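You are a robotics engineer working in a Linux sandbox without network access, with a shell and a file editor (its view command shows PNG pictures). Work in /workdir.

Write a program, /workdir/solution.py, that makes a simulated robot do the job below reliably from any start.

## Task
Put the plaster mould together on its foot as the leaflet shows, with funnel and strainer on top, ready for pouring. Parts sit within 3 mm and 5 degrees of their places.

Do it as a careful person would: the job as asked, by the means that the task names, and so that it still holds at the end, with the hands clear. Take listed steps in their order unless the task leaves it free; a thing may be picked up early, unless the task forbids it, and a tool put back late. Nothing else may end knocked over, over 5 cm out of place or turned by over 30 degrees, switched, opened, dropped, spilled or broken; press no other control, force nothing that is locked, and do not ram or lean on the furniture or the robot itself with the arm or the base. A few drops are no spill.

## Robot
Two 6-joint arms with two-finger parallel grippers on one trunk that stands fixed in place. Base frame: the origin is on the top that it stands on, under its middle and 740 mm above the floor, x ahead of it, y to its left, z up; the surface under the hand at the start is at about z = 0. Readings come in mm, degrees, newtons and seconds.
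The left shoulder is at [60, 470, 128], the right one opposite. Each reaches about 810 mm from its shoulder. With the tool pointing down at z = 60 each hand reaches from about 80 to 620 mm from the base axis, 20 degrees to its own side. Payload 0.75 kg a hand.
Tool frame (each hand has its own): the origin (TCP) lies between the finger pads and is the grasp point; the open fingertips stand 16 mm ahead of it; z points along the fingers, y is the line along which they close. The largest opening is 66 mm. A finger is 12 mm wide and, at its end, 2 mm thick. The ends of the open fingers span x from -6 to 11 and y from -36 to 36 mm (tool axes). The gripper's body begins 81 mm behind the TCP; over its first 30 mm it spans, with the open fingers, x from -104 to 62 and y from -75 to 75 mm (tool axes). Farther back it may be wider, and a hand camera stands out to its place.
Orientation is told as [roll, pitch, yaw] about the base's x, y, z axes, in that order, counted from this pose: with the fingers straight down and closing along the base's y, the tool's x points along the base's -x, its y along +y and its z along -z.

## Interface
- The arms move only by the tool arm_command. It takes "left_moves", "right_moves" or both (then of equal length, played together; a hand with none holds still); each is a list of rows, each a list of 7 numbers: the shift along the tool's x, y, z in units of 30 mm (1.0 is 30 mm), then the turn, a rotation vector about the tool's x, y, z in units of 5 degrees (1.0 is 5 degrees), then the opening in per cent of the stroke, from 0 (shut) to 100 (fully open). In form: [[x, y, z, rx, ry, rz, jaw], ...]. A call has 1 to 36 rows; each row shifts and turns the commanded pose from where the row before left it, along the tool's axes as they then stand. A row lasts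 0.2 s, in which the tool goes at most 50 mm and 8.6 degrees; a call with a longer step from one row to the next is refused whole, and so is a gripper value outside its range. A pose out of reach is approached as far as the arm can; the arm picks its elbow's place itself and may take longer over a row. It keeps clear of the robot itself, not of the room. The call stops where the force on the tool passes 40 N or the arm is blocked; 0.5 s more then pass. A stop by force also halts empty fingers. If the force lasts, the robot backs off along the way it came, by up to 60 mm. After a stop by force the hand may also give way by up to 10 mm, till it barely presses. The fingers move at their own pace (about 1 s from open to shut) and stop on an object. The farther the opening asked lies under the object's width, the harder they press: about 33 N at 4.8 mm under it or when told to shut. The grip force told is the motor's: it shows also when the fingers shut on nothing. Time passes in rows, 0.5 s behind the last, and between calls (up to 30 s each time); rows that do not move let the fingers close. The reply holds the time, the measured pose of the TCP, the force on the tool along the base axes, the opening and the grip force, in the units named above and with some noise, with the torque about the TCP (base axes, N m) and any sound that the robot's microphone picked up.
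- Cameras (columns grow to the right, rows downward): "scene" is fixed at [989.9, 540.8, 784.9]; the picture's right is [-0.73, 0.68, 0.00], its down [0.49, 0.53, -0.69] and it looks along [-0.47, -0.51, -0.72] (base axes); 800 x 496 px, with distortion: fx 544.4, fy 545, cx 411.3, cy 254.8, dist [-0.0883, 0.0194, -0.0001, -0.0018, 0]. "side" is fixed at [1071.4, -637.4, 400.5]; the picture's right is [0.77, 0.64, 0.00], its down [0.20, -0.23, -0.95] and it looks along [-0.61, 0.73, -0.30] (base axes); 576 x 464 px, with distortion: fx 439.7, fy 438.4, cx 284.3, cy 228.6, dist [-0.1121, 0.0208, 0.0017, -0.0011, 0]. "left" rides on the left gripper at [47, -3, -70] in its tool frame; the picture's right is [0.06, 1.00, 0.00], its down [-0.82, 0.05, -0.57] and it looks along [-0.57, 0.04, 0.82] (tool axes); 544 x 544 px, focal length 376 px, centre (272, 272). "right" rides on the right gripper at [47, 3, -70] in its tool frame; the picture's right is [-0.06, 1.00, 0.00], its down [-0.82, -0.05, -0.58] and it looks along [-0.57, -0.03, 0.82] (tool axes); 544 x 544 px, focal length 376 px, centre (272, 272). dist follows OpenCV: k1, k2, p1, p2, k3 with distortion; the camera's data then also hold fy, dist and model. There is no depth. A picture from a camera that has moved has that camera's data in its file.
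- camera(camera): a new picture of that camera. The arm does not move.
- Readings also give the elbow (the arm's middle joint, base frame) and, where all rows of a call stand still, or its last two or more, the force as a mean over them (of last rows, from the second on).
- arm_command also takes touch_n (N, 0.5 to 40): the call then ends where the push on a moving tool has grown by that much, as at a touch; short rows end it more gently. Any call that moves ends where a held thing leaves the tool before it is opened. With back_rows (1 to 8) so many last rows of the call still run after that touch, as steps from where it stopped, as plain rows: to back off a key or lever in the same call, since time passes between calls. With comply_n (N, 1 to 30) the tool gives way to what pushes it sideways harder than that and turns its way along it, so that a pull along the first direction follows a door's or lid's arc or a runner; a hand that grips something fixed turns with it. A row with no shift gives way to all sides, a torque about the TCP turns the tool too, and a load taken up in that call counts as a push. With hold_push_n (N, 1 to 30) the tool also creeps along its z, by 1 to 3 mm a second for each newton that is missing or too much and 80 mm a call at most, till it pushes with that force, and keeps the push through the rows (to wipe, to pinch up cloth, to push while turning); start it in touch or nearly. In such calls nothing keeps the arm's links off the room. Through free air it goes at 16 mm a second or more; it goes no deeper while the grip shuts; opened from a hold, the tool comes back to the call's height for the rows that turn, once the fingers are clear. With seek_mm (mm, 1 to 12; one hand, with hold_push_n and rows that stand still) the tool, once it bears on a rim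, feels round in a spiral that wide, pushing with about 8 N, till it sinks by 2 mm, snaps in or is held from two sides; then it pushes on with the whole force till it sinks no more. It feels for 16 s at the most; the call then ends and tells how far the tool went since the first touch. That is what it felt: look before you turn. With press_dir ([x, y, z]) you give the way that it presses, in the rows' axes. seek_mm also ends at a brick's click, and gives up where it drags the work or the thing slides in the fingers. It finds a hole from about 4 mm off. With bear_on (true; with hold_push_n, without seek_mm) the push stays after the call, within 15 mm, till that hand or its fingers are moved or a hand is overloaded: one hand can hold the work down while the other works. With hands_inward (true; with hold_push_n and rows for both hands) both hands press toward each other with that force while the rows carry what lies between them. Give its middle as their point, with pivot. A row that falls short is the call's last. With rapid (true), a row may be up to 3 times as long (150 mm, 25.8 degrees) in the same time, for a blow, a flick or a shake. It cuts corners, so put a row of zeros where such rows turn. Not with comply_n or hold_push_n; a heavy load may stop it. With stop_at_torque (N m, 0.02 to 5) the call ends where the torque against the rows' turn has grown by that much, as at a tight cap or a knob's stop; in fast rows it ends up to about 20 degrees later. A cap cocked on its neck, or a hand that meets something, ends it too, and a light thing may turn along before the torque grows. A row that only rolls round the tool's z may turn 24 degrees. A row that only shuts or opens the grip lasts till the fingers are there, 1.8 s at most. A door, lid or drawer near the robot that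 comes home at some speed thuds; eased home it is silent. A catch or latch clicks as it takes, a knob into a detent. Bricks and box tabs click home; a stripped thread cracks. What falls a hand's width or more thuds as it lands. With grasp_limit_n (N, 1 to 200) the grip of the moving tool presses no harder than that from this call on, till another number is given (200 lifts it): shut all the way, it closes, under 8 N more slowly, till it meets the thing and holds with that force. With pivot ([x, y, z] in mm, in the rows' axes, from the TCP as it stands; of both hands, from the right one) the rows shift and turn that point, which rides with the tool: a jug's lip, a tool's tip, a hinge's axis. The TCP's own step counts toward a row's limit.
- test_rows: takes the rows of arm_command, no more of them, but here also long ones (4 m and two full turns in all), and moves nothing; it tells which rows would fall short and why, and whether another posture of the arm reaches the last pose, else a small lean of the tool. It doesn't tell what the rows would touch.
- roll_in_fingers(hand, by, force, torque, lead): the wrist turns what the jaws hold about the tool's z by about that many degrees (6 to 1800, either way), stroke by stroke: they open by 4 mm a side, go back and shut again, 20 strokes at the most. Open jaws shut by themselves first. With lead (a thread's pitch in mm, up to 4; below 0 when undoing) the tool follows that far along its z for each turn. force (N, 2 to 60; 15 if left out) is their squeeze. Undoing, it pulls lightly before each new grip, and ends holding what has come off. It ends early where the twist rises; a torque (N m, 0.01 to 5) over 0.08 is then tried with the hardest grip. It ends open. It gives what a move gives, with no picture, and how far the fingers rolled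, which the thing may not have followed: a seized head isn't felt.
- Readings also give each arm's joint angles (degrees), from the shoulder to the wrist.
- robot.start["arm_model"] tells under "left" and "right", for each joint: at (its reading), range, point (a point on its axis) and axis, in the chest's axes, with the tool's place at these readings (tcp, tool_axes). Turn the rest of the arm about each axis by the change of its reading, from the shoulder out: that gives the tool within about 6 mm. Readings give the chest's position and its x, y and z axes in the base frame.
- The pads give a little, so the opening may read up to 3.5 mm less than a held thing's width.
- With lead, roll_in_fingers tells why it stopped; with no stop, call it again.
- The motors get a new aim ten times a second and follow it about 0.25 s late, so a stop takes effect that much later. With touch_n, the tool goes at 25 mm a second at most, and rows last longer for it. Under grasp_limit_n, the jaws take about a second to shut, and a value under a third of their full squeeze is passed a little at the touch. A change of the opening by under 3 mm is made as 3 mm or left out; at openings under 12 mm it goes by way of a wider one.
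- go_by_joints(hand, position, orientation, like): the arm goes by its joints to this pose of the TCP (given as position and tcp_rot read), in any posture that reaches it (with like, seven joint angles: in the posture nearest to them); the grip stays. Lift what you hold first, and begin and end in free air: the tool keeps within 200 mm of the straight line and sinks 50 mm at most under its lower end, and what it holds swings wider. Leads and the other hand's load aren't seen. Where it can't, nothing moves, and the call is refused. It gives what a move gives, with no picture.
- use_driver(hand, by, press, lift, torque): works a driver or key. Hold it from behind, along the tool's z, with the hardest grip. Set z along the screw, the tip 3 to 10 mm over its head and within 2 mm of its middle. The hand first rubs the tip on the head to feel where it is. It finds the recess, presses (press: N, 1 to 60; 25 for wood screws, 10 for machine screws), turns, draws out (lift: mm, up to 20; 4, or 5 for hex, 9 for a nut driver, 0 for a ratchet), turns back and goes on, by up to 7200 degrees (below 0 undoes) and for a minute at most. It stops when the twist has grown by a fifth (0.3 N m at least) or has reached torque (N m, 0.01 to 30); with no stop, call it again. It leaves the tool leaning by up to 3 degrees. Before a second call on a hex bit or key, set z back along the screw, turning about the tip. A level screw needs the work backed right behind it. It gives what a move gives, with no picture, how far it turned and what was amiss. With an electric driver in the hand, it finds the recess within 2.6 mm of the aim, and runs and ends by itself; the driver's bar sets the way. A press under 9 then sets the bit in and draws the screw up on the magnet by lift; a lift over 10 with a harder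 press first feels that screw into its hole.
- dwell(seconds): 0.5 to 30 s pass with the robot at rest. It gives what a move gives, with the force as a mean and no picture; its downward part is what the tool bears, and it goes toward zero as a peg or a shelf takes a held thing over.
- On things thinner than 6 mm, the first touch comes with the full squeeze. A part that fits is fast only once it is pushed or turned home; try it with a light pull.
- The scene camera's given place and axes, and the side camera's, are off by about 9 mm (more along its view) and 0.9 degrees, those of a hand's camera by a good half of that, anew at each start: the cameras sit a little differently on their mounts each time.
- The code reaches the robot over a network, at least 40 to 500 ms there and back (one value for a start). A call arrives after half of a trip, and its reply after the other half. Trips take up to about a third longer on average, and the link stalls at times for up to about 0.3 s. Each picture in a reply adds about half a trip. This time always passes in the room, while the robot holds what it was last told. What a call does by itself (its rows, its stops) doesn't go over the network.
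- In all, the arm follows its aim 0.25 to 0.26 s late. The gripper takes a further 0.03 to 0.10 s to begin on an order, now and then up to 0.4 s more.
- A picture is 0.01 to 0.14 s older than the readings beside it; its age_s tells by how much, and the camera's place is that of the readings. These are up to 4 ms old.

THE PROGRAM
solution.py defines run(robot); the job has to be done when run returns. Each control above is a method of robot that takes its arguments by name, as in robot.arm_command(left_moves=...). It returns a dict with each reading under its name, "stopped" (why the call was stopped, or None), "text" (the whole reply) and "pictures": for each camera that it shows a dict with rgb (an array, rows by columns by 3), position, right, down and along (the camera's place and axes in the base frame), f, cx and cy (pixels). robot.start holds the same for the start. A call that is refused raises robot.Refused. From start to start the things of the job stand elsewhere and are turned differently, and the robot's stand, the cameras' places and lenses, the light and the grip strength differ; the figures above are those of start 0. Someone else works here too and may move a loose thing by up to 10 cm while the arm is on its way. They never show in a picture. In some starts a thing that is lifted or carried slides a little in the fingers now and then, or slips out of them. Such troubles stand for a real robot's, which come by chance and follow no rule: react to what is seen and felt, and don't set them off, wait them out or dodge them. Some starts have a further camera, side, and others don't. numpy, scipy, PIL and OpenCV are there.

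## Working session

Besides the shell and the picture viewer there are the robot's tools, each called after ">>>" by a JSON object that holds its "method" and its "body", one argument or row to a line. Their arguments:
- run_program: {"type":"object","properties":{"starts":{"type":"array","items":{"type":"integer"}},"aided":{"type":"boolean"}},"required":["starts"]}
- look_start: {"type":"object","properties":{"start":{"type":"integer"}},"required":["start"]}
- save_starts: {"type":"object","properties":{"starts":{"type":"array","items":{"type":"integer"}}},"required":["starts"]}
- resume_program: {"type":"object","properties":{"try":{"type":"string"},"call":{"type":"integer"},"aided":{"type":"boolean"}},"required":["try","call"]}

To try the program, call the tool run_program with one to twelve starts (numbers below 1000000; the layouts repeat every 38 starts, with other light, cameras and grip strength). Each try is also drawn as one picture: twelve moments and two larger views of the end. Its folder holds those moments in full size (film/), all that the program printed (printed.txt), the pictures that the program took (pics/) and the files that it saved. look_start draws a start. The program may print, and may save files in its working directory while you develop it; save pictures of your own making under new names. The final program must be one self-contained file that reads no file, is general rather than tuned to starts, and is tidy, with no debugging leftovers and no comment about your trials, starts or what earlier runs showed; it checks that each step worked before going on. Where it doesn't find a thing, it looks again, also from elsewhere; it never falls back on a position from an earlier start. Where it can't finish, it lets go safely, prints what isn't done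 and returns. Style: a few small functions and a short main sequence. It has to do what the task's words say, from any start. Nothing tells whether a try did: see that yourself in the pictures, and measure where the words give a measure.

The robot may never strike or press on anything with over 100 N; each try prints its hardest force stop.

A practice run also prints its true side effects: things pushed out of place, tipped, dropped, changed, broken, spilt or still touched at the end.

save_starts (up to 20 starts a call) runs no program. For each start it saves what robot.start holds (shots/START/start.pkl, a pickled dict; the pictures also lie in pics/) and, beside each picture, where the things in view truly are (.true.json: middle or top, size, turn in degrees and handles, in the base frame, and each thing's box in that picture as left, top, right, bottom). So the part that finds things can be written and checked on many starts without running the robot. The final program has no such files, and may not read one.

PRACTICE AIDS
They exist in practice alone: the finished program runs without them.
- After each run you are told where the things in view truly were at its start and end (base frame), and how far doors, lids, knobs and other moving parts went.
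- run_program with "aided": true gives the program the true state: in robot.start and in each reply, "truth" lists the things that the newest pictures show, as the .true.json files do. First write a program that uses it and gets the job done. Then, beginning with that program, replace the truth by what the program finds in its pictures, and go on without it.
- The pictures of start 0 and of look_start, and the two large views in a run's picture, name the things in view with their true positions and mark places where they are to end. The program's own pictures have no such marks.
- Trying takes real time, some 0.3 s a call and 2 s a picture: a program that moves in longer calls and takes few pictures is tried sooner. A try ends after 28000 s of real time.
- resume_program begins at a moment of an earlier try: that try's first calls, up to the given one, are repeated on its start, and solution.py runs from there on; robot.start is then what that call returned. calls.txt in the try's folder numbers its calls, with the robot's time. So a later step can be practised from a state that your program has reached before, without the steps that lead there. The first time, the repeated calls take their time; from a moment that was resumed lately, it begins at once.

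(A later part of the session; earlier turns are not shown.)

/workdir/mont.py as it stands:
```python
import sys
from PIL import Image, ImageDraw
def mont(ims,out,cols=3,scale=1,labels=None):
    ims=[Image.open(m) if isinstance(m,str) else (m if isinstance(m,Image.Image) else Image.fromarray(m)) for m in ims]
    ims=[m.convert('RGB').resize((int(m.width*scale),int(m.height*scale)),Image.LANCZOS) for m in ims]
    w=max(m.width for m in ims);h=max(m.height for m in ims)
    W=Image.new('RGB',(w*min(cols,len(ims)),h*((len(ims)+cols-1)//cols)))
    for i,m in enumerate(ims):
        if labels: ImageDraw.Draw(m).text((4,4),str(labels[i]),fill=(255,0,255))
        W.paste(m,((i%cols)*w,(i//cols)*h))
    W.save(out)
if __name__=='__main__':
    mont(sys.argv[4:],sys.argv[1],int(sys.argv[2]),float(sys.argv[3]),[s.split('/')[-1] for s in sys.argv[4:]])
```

>>> {"method": "run_program", "body": {
  "starts": [512,513,514,515,516,517,518,519,520,521,522,523]
}}

```text
start 512: the program ran to its end; ended at 980 s after 369 calls; force stops 0; side effects: none; picture: runs/050_start512/film.png
truly, at the start (base frame, mm): mould foot middle [470.0, 90.0, 15.0], turned 90.0 degrees; mould wall middle [606.0, -303.0, 55.0], turned 53.0 degrees; mould wall middle [510.0, -299.0, 55.0], turned 78.0 degrees; mould wall middle [394.0, -247.0, 55.0], turned 50.0 degrees; mould hoop middle [590.0, 345.0, 19.0], turned 100.0 degrees; pouring collar middle [510.0, 450.0, 25.0], turned 90.0 degrees; slip funnel middle [460.0, 325.0, 42.0], turned 180.0 degrees; slip strainer middle [332.0, 497.0, 21.0], turned 115.0 degrees; mould leaflet middle [190.0, 90.0, 133.0], turned 90.0 degrees; mould wall board middle [495.0, -200.0, 5.0], turned 90.0 degrees; mould fittings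 board middle [495.0, 380.0, 5.0], turned 90.0 degrees
truly, at the end (base frame, mm): mould foot middle [470.0, 90.0, 15.0], turned 90.0 degrees; mould wall middle [499.0, 92.0, 65.0], turned -60.0 degrees; mould wall middle [458.0, 64.0, 65.0], turned -179.0 degrees; mould wall middle [455.0, 114.0, 65.0], turned 60.0 degrees; mould hoop middle [470.0, 90.0, 95.0], turned 90.0 degrees; pouring collar middle [471.0, 89.0, 119.0], turned 90.0 degrees; slip funnel middle [471.0, 89.0, 146.0], turned 16.0 degrees; slip strainer middle [471.0, 116.0, 178.0], turned 90.0 degrees; mould fittings board middle [495.0, 380.0, 5.0], turned 90.0 degrees; mould wall board middle [495.0, -200.0, 5.0], turned 90.0 degrees; mould leaflet middle [184.0, 91.0, 133.0], turned 89.0 degrees
Trouble: the wall is not where it was
Trouble: stopped in row 6 (left hand): the held thing left the tool
The mould is ready for pouring.

start 513: the program ran to its end; ended at 755 s after 331 calls; force stops 0; side effects: none; picture: runs/050_start513/film.png
truly, at the start (base frame, mm): mould foot middle [473.0, -13.0, 15.0], turned 91.0 degrees; mould wall middle [576.0, -484.0, 20.0], turned 24.0 degrees; mould wall middle [497.0, -249.0, 55.0], turned -170.0 degrees; mould wall middle [394.0, -347.0, 55.0], turned 50.0 degrees; mould hoop middle [619.0, 355.0, 19.0], turned 82.0 degrees; pouring collar middle [510.0, 350.0, 25.0], turned 90.0 degrees; slip funnel middle [460.0, 225.0, 42.0], turned 180.0 degrees; slip strainer middle [404.0, 365.0, 21.0], turned 93.0 degrees; mould leaflet middle [169.0, 16.0, 133.0], turned 92.0 degrees; mould fittings board middle [495.0, 280.0, 5.0], turned 90.0 degrees; mould wall board middle [495.0, -300.0, 5.0], turned 90.0 degrees
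truly, at the end (base frame, mm): mould foot middle [473.0, -12.0, 15.0], turned 91.0 degrees; mould wall middle [502.0, -11.0, 65.0], turned -61.0 degrees; mould wall middle [459.0, 13.0, 65.0], turned 60.0 degrees; mould wall middle [461.0, -37.0, 65.0], turned 179.0 degrees; mould hoop middle [475.0, -11.0, 95.0], turned 90.0 degrees; pouring collar middle [474.0, -11.0, 119.0], turned 90.0 degrees; slip funnel middle [475.0, -11.0, 146.0], turned 0.0 degrees; slip strainer middle [475.0, 13.0, 178.0], turned 90.0 degrees; mould wall board middle [495.0, -300.0, 5.0], turned 90.0 degrees; mould fittings board middle [495.0, 280.0, 5.0], turned 90.0 degrees
Trouble: stopped in row 7 (right hand): the held thing left the tool
Trouble: the hoop does not lie as it seemed
The mould is ready for pouring.

start 514: the program ran to its end; ended at 538 s after 254 calls; force stops 0; side effects: none; picture: runs/050_start514/film.png
truly, at the start (base frame, mm): mould foot middle [470.0, -10.0, 15.0], turned 90.0 degrees; mould wall middle [537.0, -401.0, 55.0], turned -175.0 degrees; mould wall middle [497.0, -249.0, 55.0], turned -170.0 degrees; mould wall middle [394.0, -347.0, 55.0], turned 50.0 degrees; mould hoop middle [590.0, 245.0, 19.0], turned 100.0 degrees; pouring collar middle [510.0, 350.0, 25.0], turned 90.0 degrees; slip funnel middle [460.0, 225.0, 42.0], turned 180.0 degrees; slip strainer middle [357.0, 384.0, 21.0], turned 93.0 degrees; mould leaflet middle [178.0, 17.0, 133.0], turned 92.0 degrees; mould fittings board middle [495.0, 280.0, 5.0], turned 90.0 degrees; mould wall board middle [495.0, -300.0, 5.0], turned 90.0 degrees
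truly, at the end (base frame, mm): mould foot middle [470.0, -10.0, 15.0], turned 90.0 degrees; mould wall middle [500.0, -8.0, 65.0], turned -60.0 degrees; mould wall middle [455.0, 14.0, 65.0], turned 61.0 degrees; mould wall middle [459.0, -36.0, 65.0], turned 180.0 degrees; mould hoop middle [471.0, -10.0, 95.0], turned 91.0 degrees; pouring collar middle [471.0, -9.0, 119.0], turned 90.0 degrees; slip funnel middle [471.0, -8.0, 146.0], turned 2.0 degrees; slip strainer middle [471.0, 16.0, 178.0], turned 89.0 degrees; mould wall board middle [495.0, -300.0, 5.0], turned 90.0 degrees; mould fittings board middle [495.0, 280.0, 5.0], turned 90.0 degrees
Trouble: stopped in row 16 (left hand): the held thing left the tool
The mould is ready for pouring.

start 515: the program ran to its end; ended at 2874 s after 1300 calls; force stops 0; side effects: none; picture: runs/050_start515/film.png
truly, at the start (base frame, mm): mould foot middle [470.0, -10.0, 15.0], turned 90.0 degrees; mould wall middle [597.0, -407.0, 55.0], turned -159.0 degrees; mould wall middle [497.0, -249.0, 55.0], turned -170.0 degrees; mould wall middle [394.0, -347.0, 55.0], turned 50.0 degrees; mould hoop middle [590.0, 245.0, 19.0], turned 100.0 degrees; pouring collar middle [510.0, 350.0, 25.0], turned 90.0 degrees; slip funnel middle [460.0, 225.0, 42.0], turned 180.0 degrees; slip strainer middle [359.0, 358.0, 21.0], turned 176.0 degrees; mould leaflet middle [183.0, -9.0, 133.0], turned 89.0 degrees; mould fittings board middle [495.0, 280.0, 5.0], turned 90.0 degrees; mould wall board middle [495.0, -300.0, 5.0], turned 90.0 degrees
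truly, at the end (base frame, mm): mould foot middle [475.0, -13.0, 15.0], turned 90.0 degrees; mould wall middle [505.0, -11.0, 65.0], turned -60.0 degrees; mould wall middle [459.0, 11.0, 65.0], turned 61.0 degrees; mould wall middle [464.0, -39.0, 65.0], turned -179.0 degrees; mould hoop middle [477.0, -13.0, 95.0], turned 91.0 degrees; pouring collar middle [514.0, -10.0, 125.0], turned -138.0 degrees; slip funnel middle [576.0, -96.0, 32.0], turned 44.0 degrees; slip strainer middle [359.0, 358.0, 21.0], turned 176.0 degrees; mould fittings board middle [495.0, 280.0, 5.0], turned 90.0 degrees; mould wall board middle [495.0, -300.0, 5.0], turned 90.0 degrees
Trouble: stopped in row 35 (left hand): the held thing left the tool
Trouble: stopped in row 15 (left hand): the held thing left the tool
Trouble: the collar is not seen in the hand
Trouble: the funnel cannot be brought over its seat
Trouble: the funnel cannot be brought over its seat
Trouble: no grip takes the funnel to its place
Trouble: no grip takes the funnel to its place
Trouble: not in place: funnel
Trouble: the funnel does not go into its seat
Trouble: the funnel does not go into its seat
Trouble: the funnel does not go into its seat
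Trouble: the funnel does not go into its seat
Trouble: the funnel does not go into its seat
Trouble: the funnel does not go into its seat
Trouble: the funnel does not go into its seat
Trouble: the funnel does not go into its seat
Trouble: the funnel does not go into its seat
Trouble: the funnel does not go into its seat
Trouble: the funnel does not go into its seat
Trouble: the funnel is not seen in the hand
Trouble: the funnel cannot be brought over its seat
Trouble: the funnel cannot be brought over its seat
Trouble: no grip takes the funnel to its place
Trouble: the funnel is not where it was
Trouble: no funnel is to be found
Trouble: the funnel cannot be brought over its seat
Trouble: no grip takes the funnel to its place
Trouble: the funnel does not go into its seat
Trouble: the funnel does not go into its seat
Trouble: the funnel does not go into its seat
Not done: funnel, strainer

start 516: the program ran to its end; ended at 626 s after 239 calls; force stops 0; side effects: none; picture: runs/050_start516/film.png
truly, at the start (base frame, mm): mould foot middle [470.0, -10.0, 15.0], turned 90.0 degrees; mould wall middle [520.0, -416.0, 55.0], turned 176.0 degrees; mould wall middle [500.0, -255.0, 55.0], turned -170.0 degrees; mould wall middle [397.0, -353.0, 55.0], turned 50.0 degrees; mould hoop middle [590.0, 245.0, 19.0], turned 100.0 degrees; pouring collar middle [510.0, 350.0, 25.0], turned 90.0 degrees; slip funnel middle [460.0, 225.0, 42.0], turned 180.0 degrees; slip strainer middle [354.0, 397.0, 21.0], turned 52.0 degrees; mould leaflet middle [183.0, -4.0, 133.0], turned 88.0 degrees; mould fittings board middle [495.0, 280.0, 5.0], turned 90.0 degrees; mould wall board middle [498.0, -306.0, 5.0], turned 90.0 degrees
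truly, at the end (base frame, mm): mould foot middle [471.0, -9.0, 15.0], turned 90.0 degrees; mould wall middle [499.0, -6.0, 65.0], turned -59.0 degrees; mould wall middle [455.0, 15.0, 65.0], turned 62.0 degrees; mould wall middle [459.0, -35.0, 65.0], turned -180.0 degrees; mould hoop middle [472.0, -8.0, 95.0], turned 90.0 degrees; pouring collar middle [471.0, -9.0, 119.0], turned 89.0 degrees; slip funnel middle [471.0, -8.0, 146.0], turned 2.0 degrees; slip strainer middle [472.0, 16.0, 178.0], turned 90.0 degrees; mould wall board middle [498.0, -306.0, 5.0], turned 90.0 degrees; mould fittings board middle [495.0, 280.0, 5.0], turned 90.0 degrees
The mould is ready for pouring.

start 517: the program ran to its end; ended at 641 s after 294 calls; force stops 0; side effects: none; picture: runs/050_start517/film.png
truly, at the start (base frame, mm): mould foot middle [470.0, -10.0, 15.0], turned 90.0 degrees; mould wall middle [548.0, -410.0, 55.0], turned -137.0 degrees; mould wall middle [497.0, -249.0, 55.0], turned -170.0 degrees; mould wall middle [394.0, -347.0, 55.0], turned 50.0 degrees; mould hoop middle [635.0, 313.0, 19.0], turned 4.0 degrees; pouring collar middle [510.0, 350.0, 25.0], turned 90.0 degrees; slip funnel middle [460.0, 225.0, 42.0], turned 180.0 degrees; slip strainer middle [336.0, 377.0, 21.0], turned -158.0 degrees; mould leaflet middle [184.0, -5.0, 133.0], turned 91.0 degrees; mould fittings board middle [495.0, 280.0, 5.0], turned 90.0 degrees; mould wall board middle [495.0, -300.0, 5.0], turned 90.0 degrees
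truly, at the end (base frame, mm): mould foot middle [471.0, -9.0, 15.0], turned 89.0 degrees; mould wall middle [500.0, -7.0, 65.0], turned -58.0 degrees; mould wall middle [455.0, 15.0, 65.0], turned 61.0 degrees; mould wall middle [459.0, -34.0, 65.0], turned -180.0 degrees; mould hoop middle [472.0, -9.0, 95.0], turned -89.0 degrees; pouring collar middle [472.0, -9.0, 119.0], turned 93.0 degrees; slip funnel middle [472.0, -8.0, 146.0], turned 3.0 degrees; slip strainer middle [472.0, 17.0, 178.0], turned 91.0 degrees; mould wall board middle [495.0, -300.0, 5.0], turned 90.0 degrees; mould fittings board middle [495.0, 280.0, 5.0], turned 90.0 degrees
Trouble: the wall cannot be brought over its seat
Trouble: the left arm falls short
Trouble: the left arm falls short
Trouble: the left arm falls short
The mould is ready for pouring.

start 518: the program ran to its end; ended at 759 s after 292 calls; force stops 0; side effects: none; picture: runs/050_start518/film.png
truly, at the start (base frame, mm): mould foot middle [470.0, 40.0, 15.0], turned 90.0 degrees; mould wall middle [523.0, -327.0, 55.0], turned 14.0 degrees; mould wall middle [497.0, -199.0, 55.0], turned -170.0 degrees; mould wall middle [394.0, -297.0, 55.0], turned 50.0 degrees; mould hoop middle [590.0, 295.0, 19.0], turned 100.0 degrees; pouring collar middle [510.0, 400.0, 25.0], turned 90.0 degrees; slip funnel middle [460.0, 275.0, 42.0], turned 180.0 degrees; slip strainer middle [346.0, 451.0, 20.0], turned -116.0 degrees; mould leaflet middle [181.0, 56.0, 133.0], turned 89.0 degrees; mould wall board middle [495.0, -250.0, 5.0], turned 90.0 degrees; mould fittings board middle [495.0, 330.0, 5.0], turned 90.0 degrees
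truly, at the end (base frame, mm): mould foot middle [470.0, 40.0, 15.0], turned 90.0 degrees; mould wall middle [499.0, 41.0, 65.0], turned -60.0 degrees; mould wall middle [455.0, 64.0, 65.0], turned 60.0 degrees; mould wall middle [458.0, 14.0, 65.0], turned -180.0 degrees; mould hoop middle [471.0, 40.0, 95.0], turned 90.0 degrees; pouring collar middle [471.0, 40.0, 119.0], turned 90.0 degrees; slip funnel middle [471.0, 41.0, 146.0], turned 31.0 degrees; slip strainer middle [470.0, 66.0, 178.0], turned 89.0 degrees; mould fittings board middle [495.0, 330.0, 5.0], turned 90.0 degrees; mould wall board middle [495.0, -250.0, 5.0], turned 90.0 degrees
The mould is ready for pouring.

start 519: the program ran to its end; ended at 828 s after 305 calls; force stops 0; side effects: none; picture: runs/050_start519/film.png
truly, at the start (base frame, mm): mould foot middle [470.0, -60.0, 15.0], turned 90.0 degrees; mould wall middle [591.0, -402.0, 55.0], turned 105.0 degrees; mould wall middle [497.0, -299.0, 55.0], turned -170.0 degrees; mould wall middle [394.0, -397.0, 55.0], turned 50.0 degrees; mould hoop middle [590.0, 195.0, 19.0], turned 100.0 degrees; pouring collar middle [510.0, 300.0, 25.0], turned 90.0 degrees; slip funnel middle [460.0, 175.0, 42.0], turned 180.0 degrees; slip strainer middle [395.0, 364.0, 17.0], turned 108.0 degrees; mould leaflet middle [169.0, -41.0, 133.0], turned 89.0 degrees; mould fittings board middle [495.0, 230.0, 5.0], turned 90.0 degrees; mould wall board middle [495.0, -350.0, 5.0], turned 90.0 degrees
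truly, at the end (base frame, mm): mould foot middle [470.0, -60.0, 15.0], turned 90.0 degrees; mould wall middle [499.0, -58.0, 65.0], turned -58.0 degrees; mould wall middle [454.0, -36.0, 65.0], turned 62.0 degrees; mould wall middle [458.0, -86.0, 65.0], turned -179.0 degrees; mould hoop middle [472.0, -60.0, 95.0], turned 91.0 degrees; pouring collar middle [470.0, -60.0, 119.0], turned 95.0 degrees; slip funnel middle [470.0, -59.0, 146.0], turned 16.0 degrees; slip strainer middle [471.0, -33.0, 178.0], turned 91.0 degrees; mould wall board middle [495.0, -350.0, 5.0], turned 90.0 degrees; mould fittings board middle [495.0, 230.0, 5.0], turned 90.0 degrees
Trouble: the wall is not where it was
Trouble: stopped in row 5 (left hand): the held thing left the tool
Trouble: the strainer does not lie as it seemed
The mould is ready for pouring.

start 520: the program ran to its end; ended at 820 s after 334 calls; force stops 0; side effects: none; picture: runs/050_start520/film.png
truly, at the start (base frame, mm): mould foot middle [470.0, 90.0, 15.0], turned 90.0 degrees; mould wall middle [569.0, -300.0, 55.0], turned -94.0 degrees; mould wall middle [497.0, -149.0, 55.0], turned -170.0 degrees; mould wall middle [394.0, -247.0, 55.0], turned 50.0 degrees; mould hoop middle [590.0, 345.0, 19.0], turned 100.0 degrees; pouring collar middle [510.0, 450.0, 25.0], turned 90.0 degrees; slip funnel middle [460.0, 325.0, 42.0], turned 180.0 degrees; slip strainer middle [301.0, 432.0, 13.0], turned -86.0 degrees; mould leaflet middle [160.0, 112.0, 133.0], turned 89.0 degrees; mould fittings board middle [495.0, 380.0, 5.0], turned 90.0 degrees; mould wall board middle [495.0, -200.0, 5.0], turned 90.0 degrees
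truly, at the end (base frame, mm): mould foot middle [470.0, 90.0, 15.0], turned 90.0 degrees; mould wall middle [499.0, 90.0, 65.0], turned -61.0 degrees; mould wall middle [455.0, 114.0, 65.0], turned 59.0 degrees; mould wall middle [456.0, 64.0, 65.0], turned 179.0 degrees; mould hoop middle [470.0, 90.0, 95.0], turned 89.0 degrees; pouring collar middle [470.0, 90.0, 119.0], turned 103.0 degrees; slip funnel middle [469.0, 90.0, 146.0], turned 56.0 degrees; slip strainer middle [471.0, 116.0, 178.0], turned 89.0 degrees; mould fittings board middle [495.0, 380.0, 5.0], turned 90.0 degrees; mould wall board middle [495.0, -200.0, 5.0], turned 90.0 degrees; mould leaflet middle [160.0, 112.0, 133.0], turned 89.0 degrees
The mould is ready for pouring.

start 521: the program ran to its end; ended at 520 s after 232 calls; force stops 0; side effects: none; picture: runs/050_start521/film.png
truly, at the start (base frame, mm): mould foot middle [470.0, -10.0, 15.0], turned 90.0 degrees; mould wall middle [563.0, -413.0, 55.0], turned -165.0 degrees; mould wall middle [497.0, -249.0, 55.0], turned -170.0 degrees; mould wall middle [394.0, -347.0, 55.0], turned 50.0 degrees; mould hoop middle [590.0, 245.0, 19.0], turned 100.0 degrees; pouring collar middle [510.0, 350.0, 25.0], turned 90.0 degrees; slip funnel middle [460.0, 225.0, 42.0], turned 180.0 degrees; slip strainer middle [342.0, 355.0, 21.0], turned 93.0 degrees; mould leaflet middle [160.0, 3.0, 133.0], turned 89.0 degrees; mould wall board middle [495.0, -300.0, 5.0], turned 90.0 degrees; mould fittings board middle [495.0, 280.0, 5.0], turned 90.0 degrees
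truly, at the end (base frame, mm): mould foot middle [470.0, -10.0, 15.0], turned 90.0 degrees; mould wall middle [498.0, -9.0, 65.0], turned -60.0 degrees; mould wall middle [455.0, 14.0, 65.0], turned 60.0 degrees; mould wall middle [457.0, -36.0, 65.0], turned 180.0 degrees; mould hoop middle [470.0, -10.0, 95.0], turned 90.0 degrees; pouring collar middle [470.0, -10.0, 119.0], turned 180.0 degrees; slip funnel middle [469.0, -10.0, 146.0], turned 17.0 degrees; slip strainer middle [470.0, 15.0, 178.0], turned 91.0 degrees; mould fittings board middle [495.0, 280.0, 5.0], turned 90.0 degrees; mould wall board middle [495.0, -300.0, 5.0], turned 90.0 degrees
The mould is ready for pouring.

start 522: the program ran to its end; ended at 519 s after 246 calls; force stops 0; side effects: none; picture: runs/050_start522/film.png
truly, at the start (base frame, mm): mould foot middle [472.0, -13.0, 15.0], turned 91.0 degrees; mould wall middle [522.0, -387.0, 55.0], turned 50.0 degrees; mould wall middle [497.0, -249.0, 55.0], turned -170.0 degrees; mould wall middle [394.0, -347.0, 55.0], turned 50.0 degrees; mould hoop middle [590.0, 245.0, 19.0], turned 100.0 degrees; pouring collar middle [510.0, 350.0, 25.0], turned 90.0 degrees; slip funnel middle [460.0, 225.0, 42.0], turned 180.0 degrees; slip strainer middle [325.0, 351.0, 19.0], turned 75.0 degrees; mould leaflet middle [172.0, -3.0, 133.0], turned 93.0 degrees; mould fittings board middle [495.0, 280.0, 5.0], turned 90.0 degrees; mould wall board middle [495.0, -300.0, 5.0], turned 90.0 degrees
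truly, at the end (base frame, mm): mould foot middle [472.0, -13.0, 15.0], turned 91.0 degrees; mould wall middle [501.0, -11.0, 65.0], turned -59.0 degrees; mould wall middle [457.0, 12.0, 65.0], turned 61.0 degrees; mould wall middle [460.0, -38.0, 65.0], turned -180.0 degrees; mould hoop middle [473.0, -13.0, 95.0], turned 90.0 degrees; pouring collar middle [473.0, -13.0, 119.0], turned 90.0 degrees; slip funnel middle [472.0, -13.0, 146.0], turned 90.0 degrees; slip strainer middle [472.0, 14.0, 178.0], turned 90.0 degrees; mould wall board middle [495.0, -300.0, 5.0], turned 90.0 degrees; mould fittings board middle [495.0, 280.0, 5.0], turned 90.0 degrees
Trouble: stopped in row 16 (right hand): the held thing left the tool
The mould is ready for pouring.

start 523: the program ran to its end; ended at 583 s after 265 calls; force stops 0; side effects: none; picture: runs/050_start523/film.png
truly, at the start (base frame, mm): mould foot middle [470.0, -10.0, 15.0], turned 90.0 degrees; mould wall middle [614.0, -413.0, 55.0], turned -170.0 degrees; mould wall middle [497.0, -249.0, 55.0], turned -170.0 degrees; mould wall middle [394.0, -347.0, 55.0], turned 50.0 degrees; mould hoop middle [590.0, 245.0, 19.0], turned 100.0 degrees; pouring collar middle [510.0, 350.0, 25.0], turned 90.0 degrees; slip funnel middle [460.0, 225.0, 42.0], turned -180.0 degrees; slip strainer middle [346.0, 417.0, 17.0], turned 107.0 degrees; mould leaflet middle [190.0, -10.0, 133.0], turned 90.0 degrees; mould fittings board middle [495.0, 280.0, 5.0], turned 90.0 degrees
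truly, at the end (base frame, mm): mould foot middle [470.0, -9.0, 15.0], turned 90.0 degrees; mould wall middle [500.0, -7.0, 65.0], turned -60.0 degrees; mould wall middle [455.0, 15.0, 65.0], turned 60.0 degrees; mould wall middle [458.0, -35.0, 65.0], turned -180.0 degrees; mould hoop middle [472.0, -9.0, 95.0], turned 90.0 degrees; pouring collar middle [470.0, -9.0, 119.0], turned 90.0 degrees; slip funnel middle [470.0, -8.0, 146.0], turned 1.0 degrees; slip strainer middle [471.0, 16.0, 178.0], turned 90.0 degrees; mould wall board middle [495.0, -300.0, 5.0], turned 90.0 degrees; mould fittings board middle [495.0, 280.0, 5.0], turned 90.0 degrees
The mould is ready for pouring.
```

View /workdir/runs/050_start515/film.png

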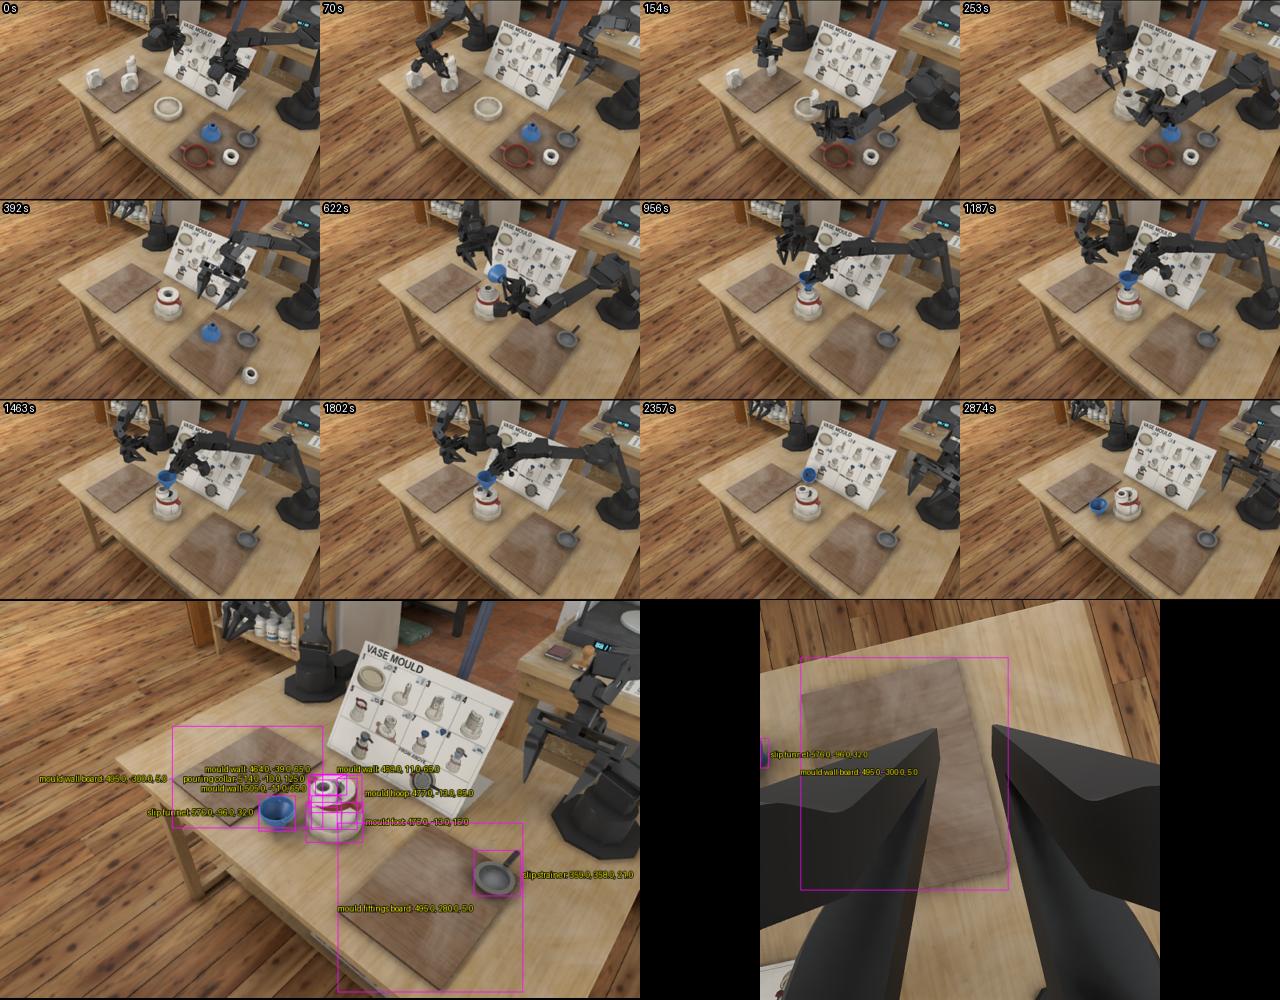

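```bash
cd /workdir && ls runs/050_start515/pics | grep png | sort -n | sed 's/.png//; s/_left/l/; s/_right/r/' | head -230 | tr '\n' ' '; echo; awk '{printf "%s:%s%s ", $1,$2, ($4=="camera"?"c":"")}' runs/050_start517/calls.txt | cut -d' ' -f195-265
```

```text
000l 000r 000_scene 000_side 004r 005r 012l 015l 018r 022r 026r 028r 032r 042l 043l 048l 053l 055l 059l 060r 064r 066r 068r 072r 077l 078l 082l 084l 086l 088l 092l 093r 097r 100r 104r 107r 112l 113l 117l 119l 121l 123l 127l 128r 132l 135l 138l 141l 147r 148r 151r 154r 157l 158r 162l 166l 168l 172l 182l 185l 187l 189l 193l 197l 199l 202l 212l 217l 219l 222l 225l 230r 231r 234r 237l 240r 241r 245r 247r 249r 251r 253r 256l 257r 260l 263l 265l 267l 270l 275r 278r 280r 284r 289l 290l 292l 294l 298r 300l 301l 305r 308r 312r 314r 324r 328r 330r 333r 336l 337l 341l 343l 345l 347l 350l 353l 354r 356l 358r 366l 369l 371l 374l 376r 377r 379r 382r 384r 386r 389r 391r 394r 396r 398r 400r 402r 404r 406r 408r 410r 412r 414r 416r 418r 420r 423r 426r 429l 432r 433r 435r 437r 439r 441r 443r 445r 447r 449r 453r 455r 457r 459r 461r 463r 465r 469r 472r 474r 476r 478r 481l 487r 488r 490r 492r 494r 496r 498r 501r 503r 505r 509r 512r 514r 516r 518r 520r 523r 525r 527r 529r 532r 535l 539l 550l 552l 554l 557l 560r 561r 563r 565r 567r 570r 572r 574r 576r 578r 580r 582r 585r 588r 590r 592r 594r 596r 598r 600r 603l 606r 607r 609r 612r 614r 616r 618r 620r 622r 624r 626r 
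195:436.5 196:436.5c 197:443.2 198:444.7 199:444.8c 200:445.4c 201:447.2 202:448.3 203:449.5 204:449.6c 205:452.0 206:452.1c 207:453.6 208:454.8 209:455.9 210:456.0c 211:458.3 212:458.4c 213:460.9 214:463.1 215:463.1c 216:463.6c 217:473.9 218:474.0c 219:475.6 220:475.6c 221:477.4 222:477.4c 223:480.0 224:481.5 225:481.6c 226:490.8 227:493.8 228:499.4 229:499.5c 230:501.3 231:502.4 232:502.5c 233:504.2 234:504.3c 235:506.8 236:508.9 237:511.1 238:511.2c 239:519.2 240:521.8 241:527.2 242:527.3c 243:527.9c 244:529.8 245:529.8c 246:533.2 247:533.2c 248:535.9 249:538.0 250:538.1c 251:538.5c 252:548.6 253:553.4 254:555.3 255:557.3 256:559.4 257:561.7 258:563.1 259:565.1 260:567.4 261:568.5 262:570.4 263:572.4 264:580.2 265:580.4c
```

```bash
cd /workdir && P=runs/050_start515/pics; python mont.py v/m.png 5 0.5 $P/{234_right,253_right,256_left,257_right,300_left,336_left,341_left,350_left,353_left,354_right,374_left,376_right,382_right,394_right,410_right,420_right,432_right,469_right,498_right,603_left}.png
```

```text
(no output)
```

View /workdir/v/m.png

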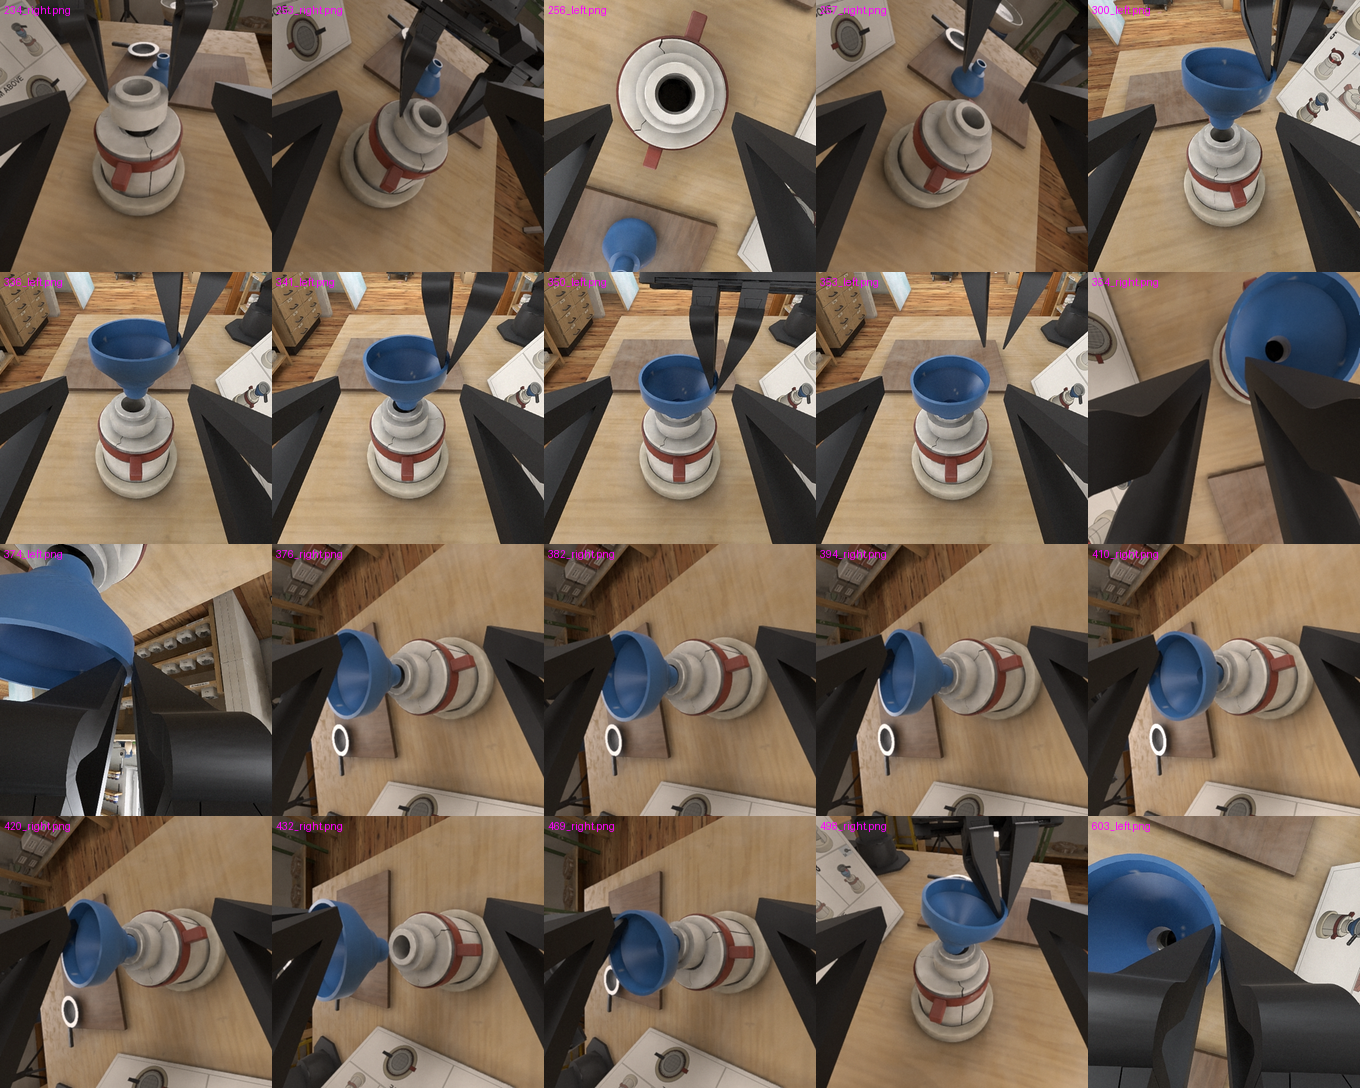

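```bash
cd /workdir && P=runs/050_start515/pics; python mont.py v/m.png 5 0.5 $P/{185_left,189_left,193_left,197_left,199_left,202_left,212_left,217_left,219_left,222_left,225_left,230_right,231_right,240_right,245_right}.png; sed -n 1,112p src/20_shapes.py
```

```text
# ---------------------------------------------------------------- shapes of the parts

def line(start, end, spacing=2.5):
    """Points along an edge, each followed by the edge's direction."""
    start, end = np.array(start, float), np.array(end, float)
    count = max(1, round(norm(end - start) / spacing))
    points = start + (end - start) * (np.arange(count)[:, None] + 0.5) / count
    return np.hstack([points, np.tile(unit(end - start), (count, 1))])


def ring(radius, z, half_angle):
    count = round(np.radians(2 * half_angle) * radius / 2.5)
    angle = np.radians(half_angle) * ((2 * np.arange(count) + 1) / count - 1)
    cos, sin = np.cos(angle), np.sin(angle)
    return np.column_stack([radius * cos, radius * sin, z + 0 * cos, -sin, cos, 0 * cos])


def box_edges(low, high):
    corners = [np.where([k & 1, k & 2, k & 4], high, low) for k in range(8)]
    return [line(corners[k], corners[k | bit]) for k in range(8) for bit in (1, 2, 4) if not k & bit]


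def thinned(points, spacing):
    return points[np.unique(np.round(points / spacing), axis=0, return_index=True)[1]]


class Shape:
    """A turned part: its (radius, height) profile, the corners of it that show as rings, and
    the stretches of it that show as an outline. Lugs and handles are boxes. spin is the turn after
    which it looks the same (0: any), and rests are the tilts at which it can lie."""

    def __init__(self, name, colour, profile, rings, sides, boxes=(), lines=(), half_angle=180, spin=0, rests=(0,)):
        self.name, self.colour, self.half_angle, self.spin = name, colour, half_angle, spin
        self.profile, self.sides, self.boxes = np.array(profile, float), sides, np.array(boxes, float)
        self.fixed_edges = np.vstack([ring(*profile[i], half_angle) for i in rings] + list(lines)
                                     + [edge for box in boxes for edge in box_edges(*box)])
        rims = [ring(r, z, half_angle)[:, :3] for r, z in profile if r > 1]
        self.hull = np.vstack(rims + [self.fixed_edges[:, :3]])
        outline = np.vstack([line((*a, 0), (*b, 0))[:, :2] for a, b in zip(profile, profile[1:] + profile[:1])])
        self.skin = np.vstack([ring(r, z, half_angle)[:, :3] for r, z in outline if r > 1]
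                              + [np.mgrid[[slice(a, b, 2) for a, b in zip(*box)]].reshape(3, -1).T for box in boxes])
        self.sparse, self.dense = thinned(self.hull, 19), thinned(self.hull, 7)
        self.middle = (self.hull.min(0) + self.hull.max(0)) / 2
        self.radius = norm(self.hull - self.middle, axis=1).max()
        self.rests = [self.grounded(turn("y", angle)) for angle in rests]
        section = np.zeros((400, 300), np.uint8)
        cv2.fillPoly(section, [np.round((self.profile + [0, 2]) * 64).astype(np.int32)], 1, shift=4)
        self.depth = cv2.distanceTransform(section, cv2.DIST_L2, 3) / 4

    def grounded(self, pose):
        """The pose shifted so that the part touches the table, with its middle over the origin."""
        return shift(*-np.r_[apply(pose, self.middle)[:2], apply(pose, self.hull)[:, 2].min()]) @ pose

    def contains(self, points):
        x, y, z = np.moveaxis(points, -1, 0)
        radius = np.hypot(x, y)
        rows, columns = np.clip(z * 4 + 8.5, 0, 399).astype(int), np.minimum(radius * 4 + 0.5, 299).astype(int)
        inside = self.depth[rows, columns] > 0.45
        if self.half_angle < 180:
            key = np.maximum(0, 3.1 - 0.8 * abs(radius - KEY_RADIUS))
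            inside &= 0.866 * x - 0.5 * abs(y) > 0.45 - np.sign(y) * key
        for low, high in self.boxes:
            inside |= ((points > low + 0.3) & (points < high - 0.3)).all(-1)
        return inside

    def edges(self, eye):
        """The fixed edges, and the outline of the round faces as seen from the eye."""
        found = [self.fixed_edges]
        for i in self.sides:
            (r0, z0), (r1, z1) = self.profile[i], self.profile[i + 1]
            cos = (r0 - (r1 - r0) / (z1 - z0) * (z0 - eye[2])) / max(np.hypot(eye[0], eye[1]), 1e-6)
            for sign in (-1, 1) if abs(cos) < 1 else ():
                angle = wrap(bearing(eye) + sign * np.degrees(np.arccos(cos)))
                if abs(angle) < self.half_angle:
                    found.append(line(*apply(turn("z", angle), [(r0, 0, z0), (r1, 0, z1)])))
        return np.vstack(found)


KEY_RADIUS = 40.8
WALL_PROFILE = [(50.85, 0), (50.85, 66.2), (46.87, 66.2), (46.87, 88.1), (44.85, 90.1), (23.2, 90.1), (20.9, 88),
                (20.9, 83.1), (16.4, 83.1), (16.3, 76), (17.5, 70), (20.3, 62), (24.3, 55), (28.3, 48),
                (31, 42), (32.1, 36), (31.7, 30), (30.3, 22), (27.9, 15), (23.3, 7), (17.7, 0)]


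def wall_face_edges(side, key_width):
    """The edges of one joint face of a wall: its groove (side -1) or its tongue (side 1)."""
    def at(radius, z, height=0.0):
        return apply(turn("z", 60 * side), (radius, height - 0.15 * side, z))

    inner, outer = KEY_RADIUS - key_width, KEY_RADIUS + key_width
    outline = WALL_PROFILE[:4], [(inner, 90)] + WALL_PROFILE[5:] + [(inner, 0), (inner, 90)]
    edges = [line(at(*a), at(*b)) for chain in outline for a, b in zip(chain, chain[1:])]
    edges += [line(at(KEY_RADIUS, 0, 3.1), at(KEY_RADIUS, 90, 3.1)), line(at(outer, 0), at(outer, 66))]
    return edges + [line(at(r, z), at(KEY_RADIUS, z, 3.1)) for r in (inner, outer) for z in (0, 90)]


FOOT = Shape("foot", "pale", [(0, 0), (64.4, 0), (65.9, 1.7), (65.9, 27.9), (64.2, 30.2), (53.85, 30), (51.8, 28),
                              (51.8, 20.1), (0, 20.1)], rings=[2, 3, 4, 5, 6, 7], sides=[2])
WALL = Shape("wall", "pale", WALL_PROFILE, rings=[0, 1, 2, 3, 4, 5, 8, 20], sides=[0, 2], half_angle=59.8,
             lines=wall_face_edges(-1, 4.2) + wall_face_edges(1, 3.8), spin=360, rests=(0, 90, -90))
HOOP = Shape("hoop", "red", [(48.1, 0.1), (50.33, 0.1), (50.33, 18.1), (48.1, 18)], rings=[0, 1, 2, 3], sides=[1],
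             boxes=[((50.2, -6.2, 2), (72.6, 6.2, 16.5)), ((-72.6, -6.2, 2), (-50.2, 6.2, 16.5))], spin=180)
COLLAR = Shape("collar", "pale", [(14.3, 0), (19.3, 0), (20, 6.7), (28.9, 6.7), (28.9, 29.7), (28.35, 31), (15.5, 30.9),
                                  (14.3, 29.5)], rings=[0, 1, 3, 4, 5, 6], sides=[3], rests=(0, 90, 180))
FUNNEL = Shape("funnel", "blue", [(9.55, 0), (11.8, 0), (13.2, 4), (13.2, 19.8), (20.6, 19.8), (40.55, 49.3),
                                  (40.6, 64), (37.5, 64.1), (37.5, 51), (18.5, 23), (9.55, 22)],
               rings=[0, 1, 3, 4, 5, 6, 7], sides=[1, 2, 4, 5], rests=(180, 59, 0))
STRAINER = Shape("strainer", "pale", [(0, 0), (34.75, 0), (34.75, 11), (43.08, 11), (43.08, 14), (32.38, 14),
                                      (31.9, 1.15), (0, 1.15)], rings=[1, 3, 4, 5, 6], sides=[1], spin=360,
                 boxes=[((42.9, -5.9, 13.2), (92, 5.9, 21))], rests=(0, 175))
```

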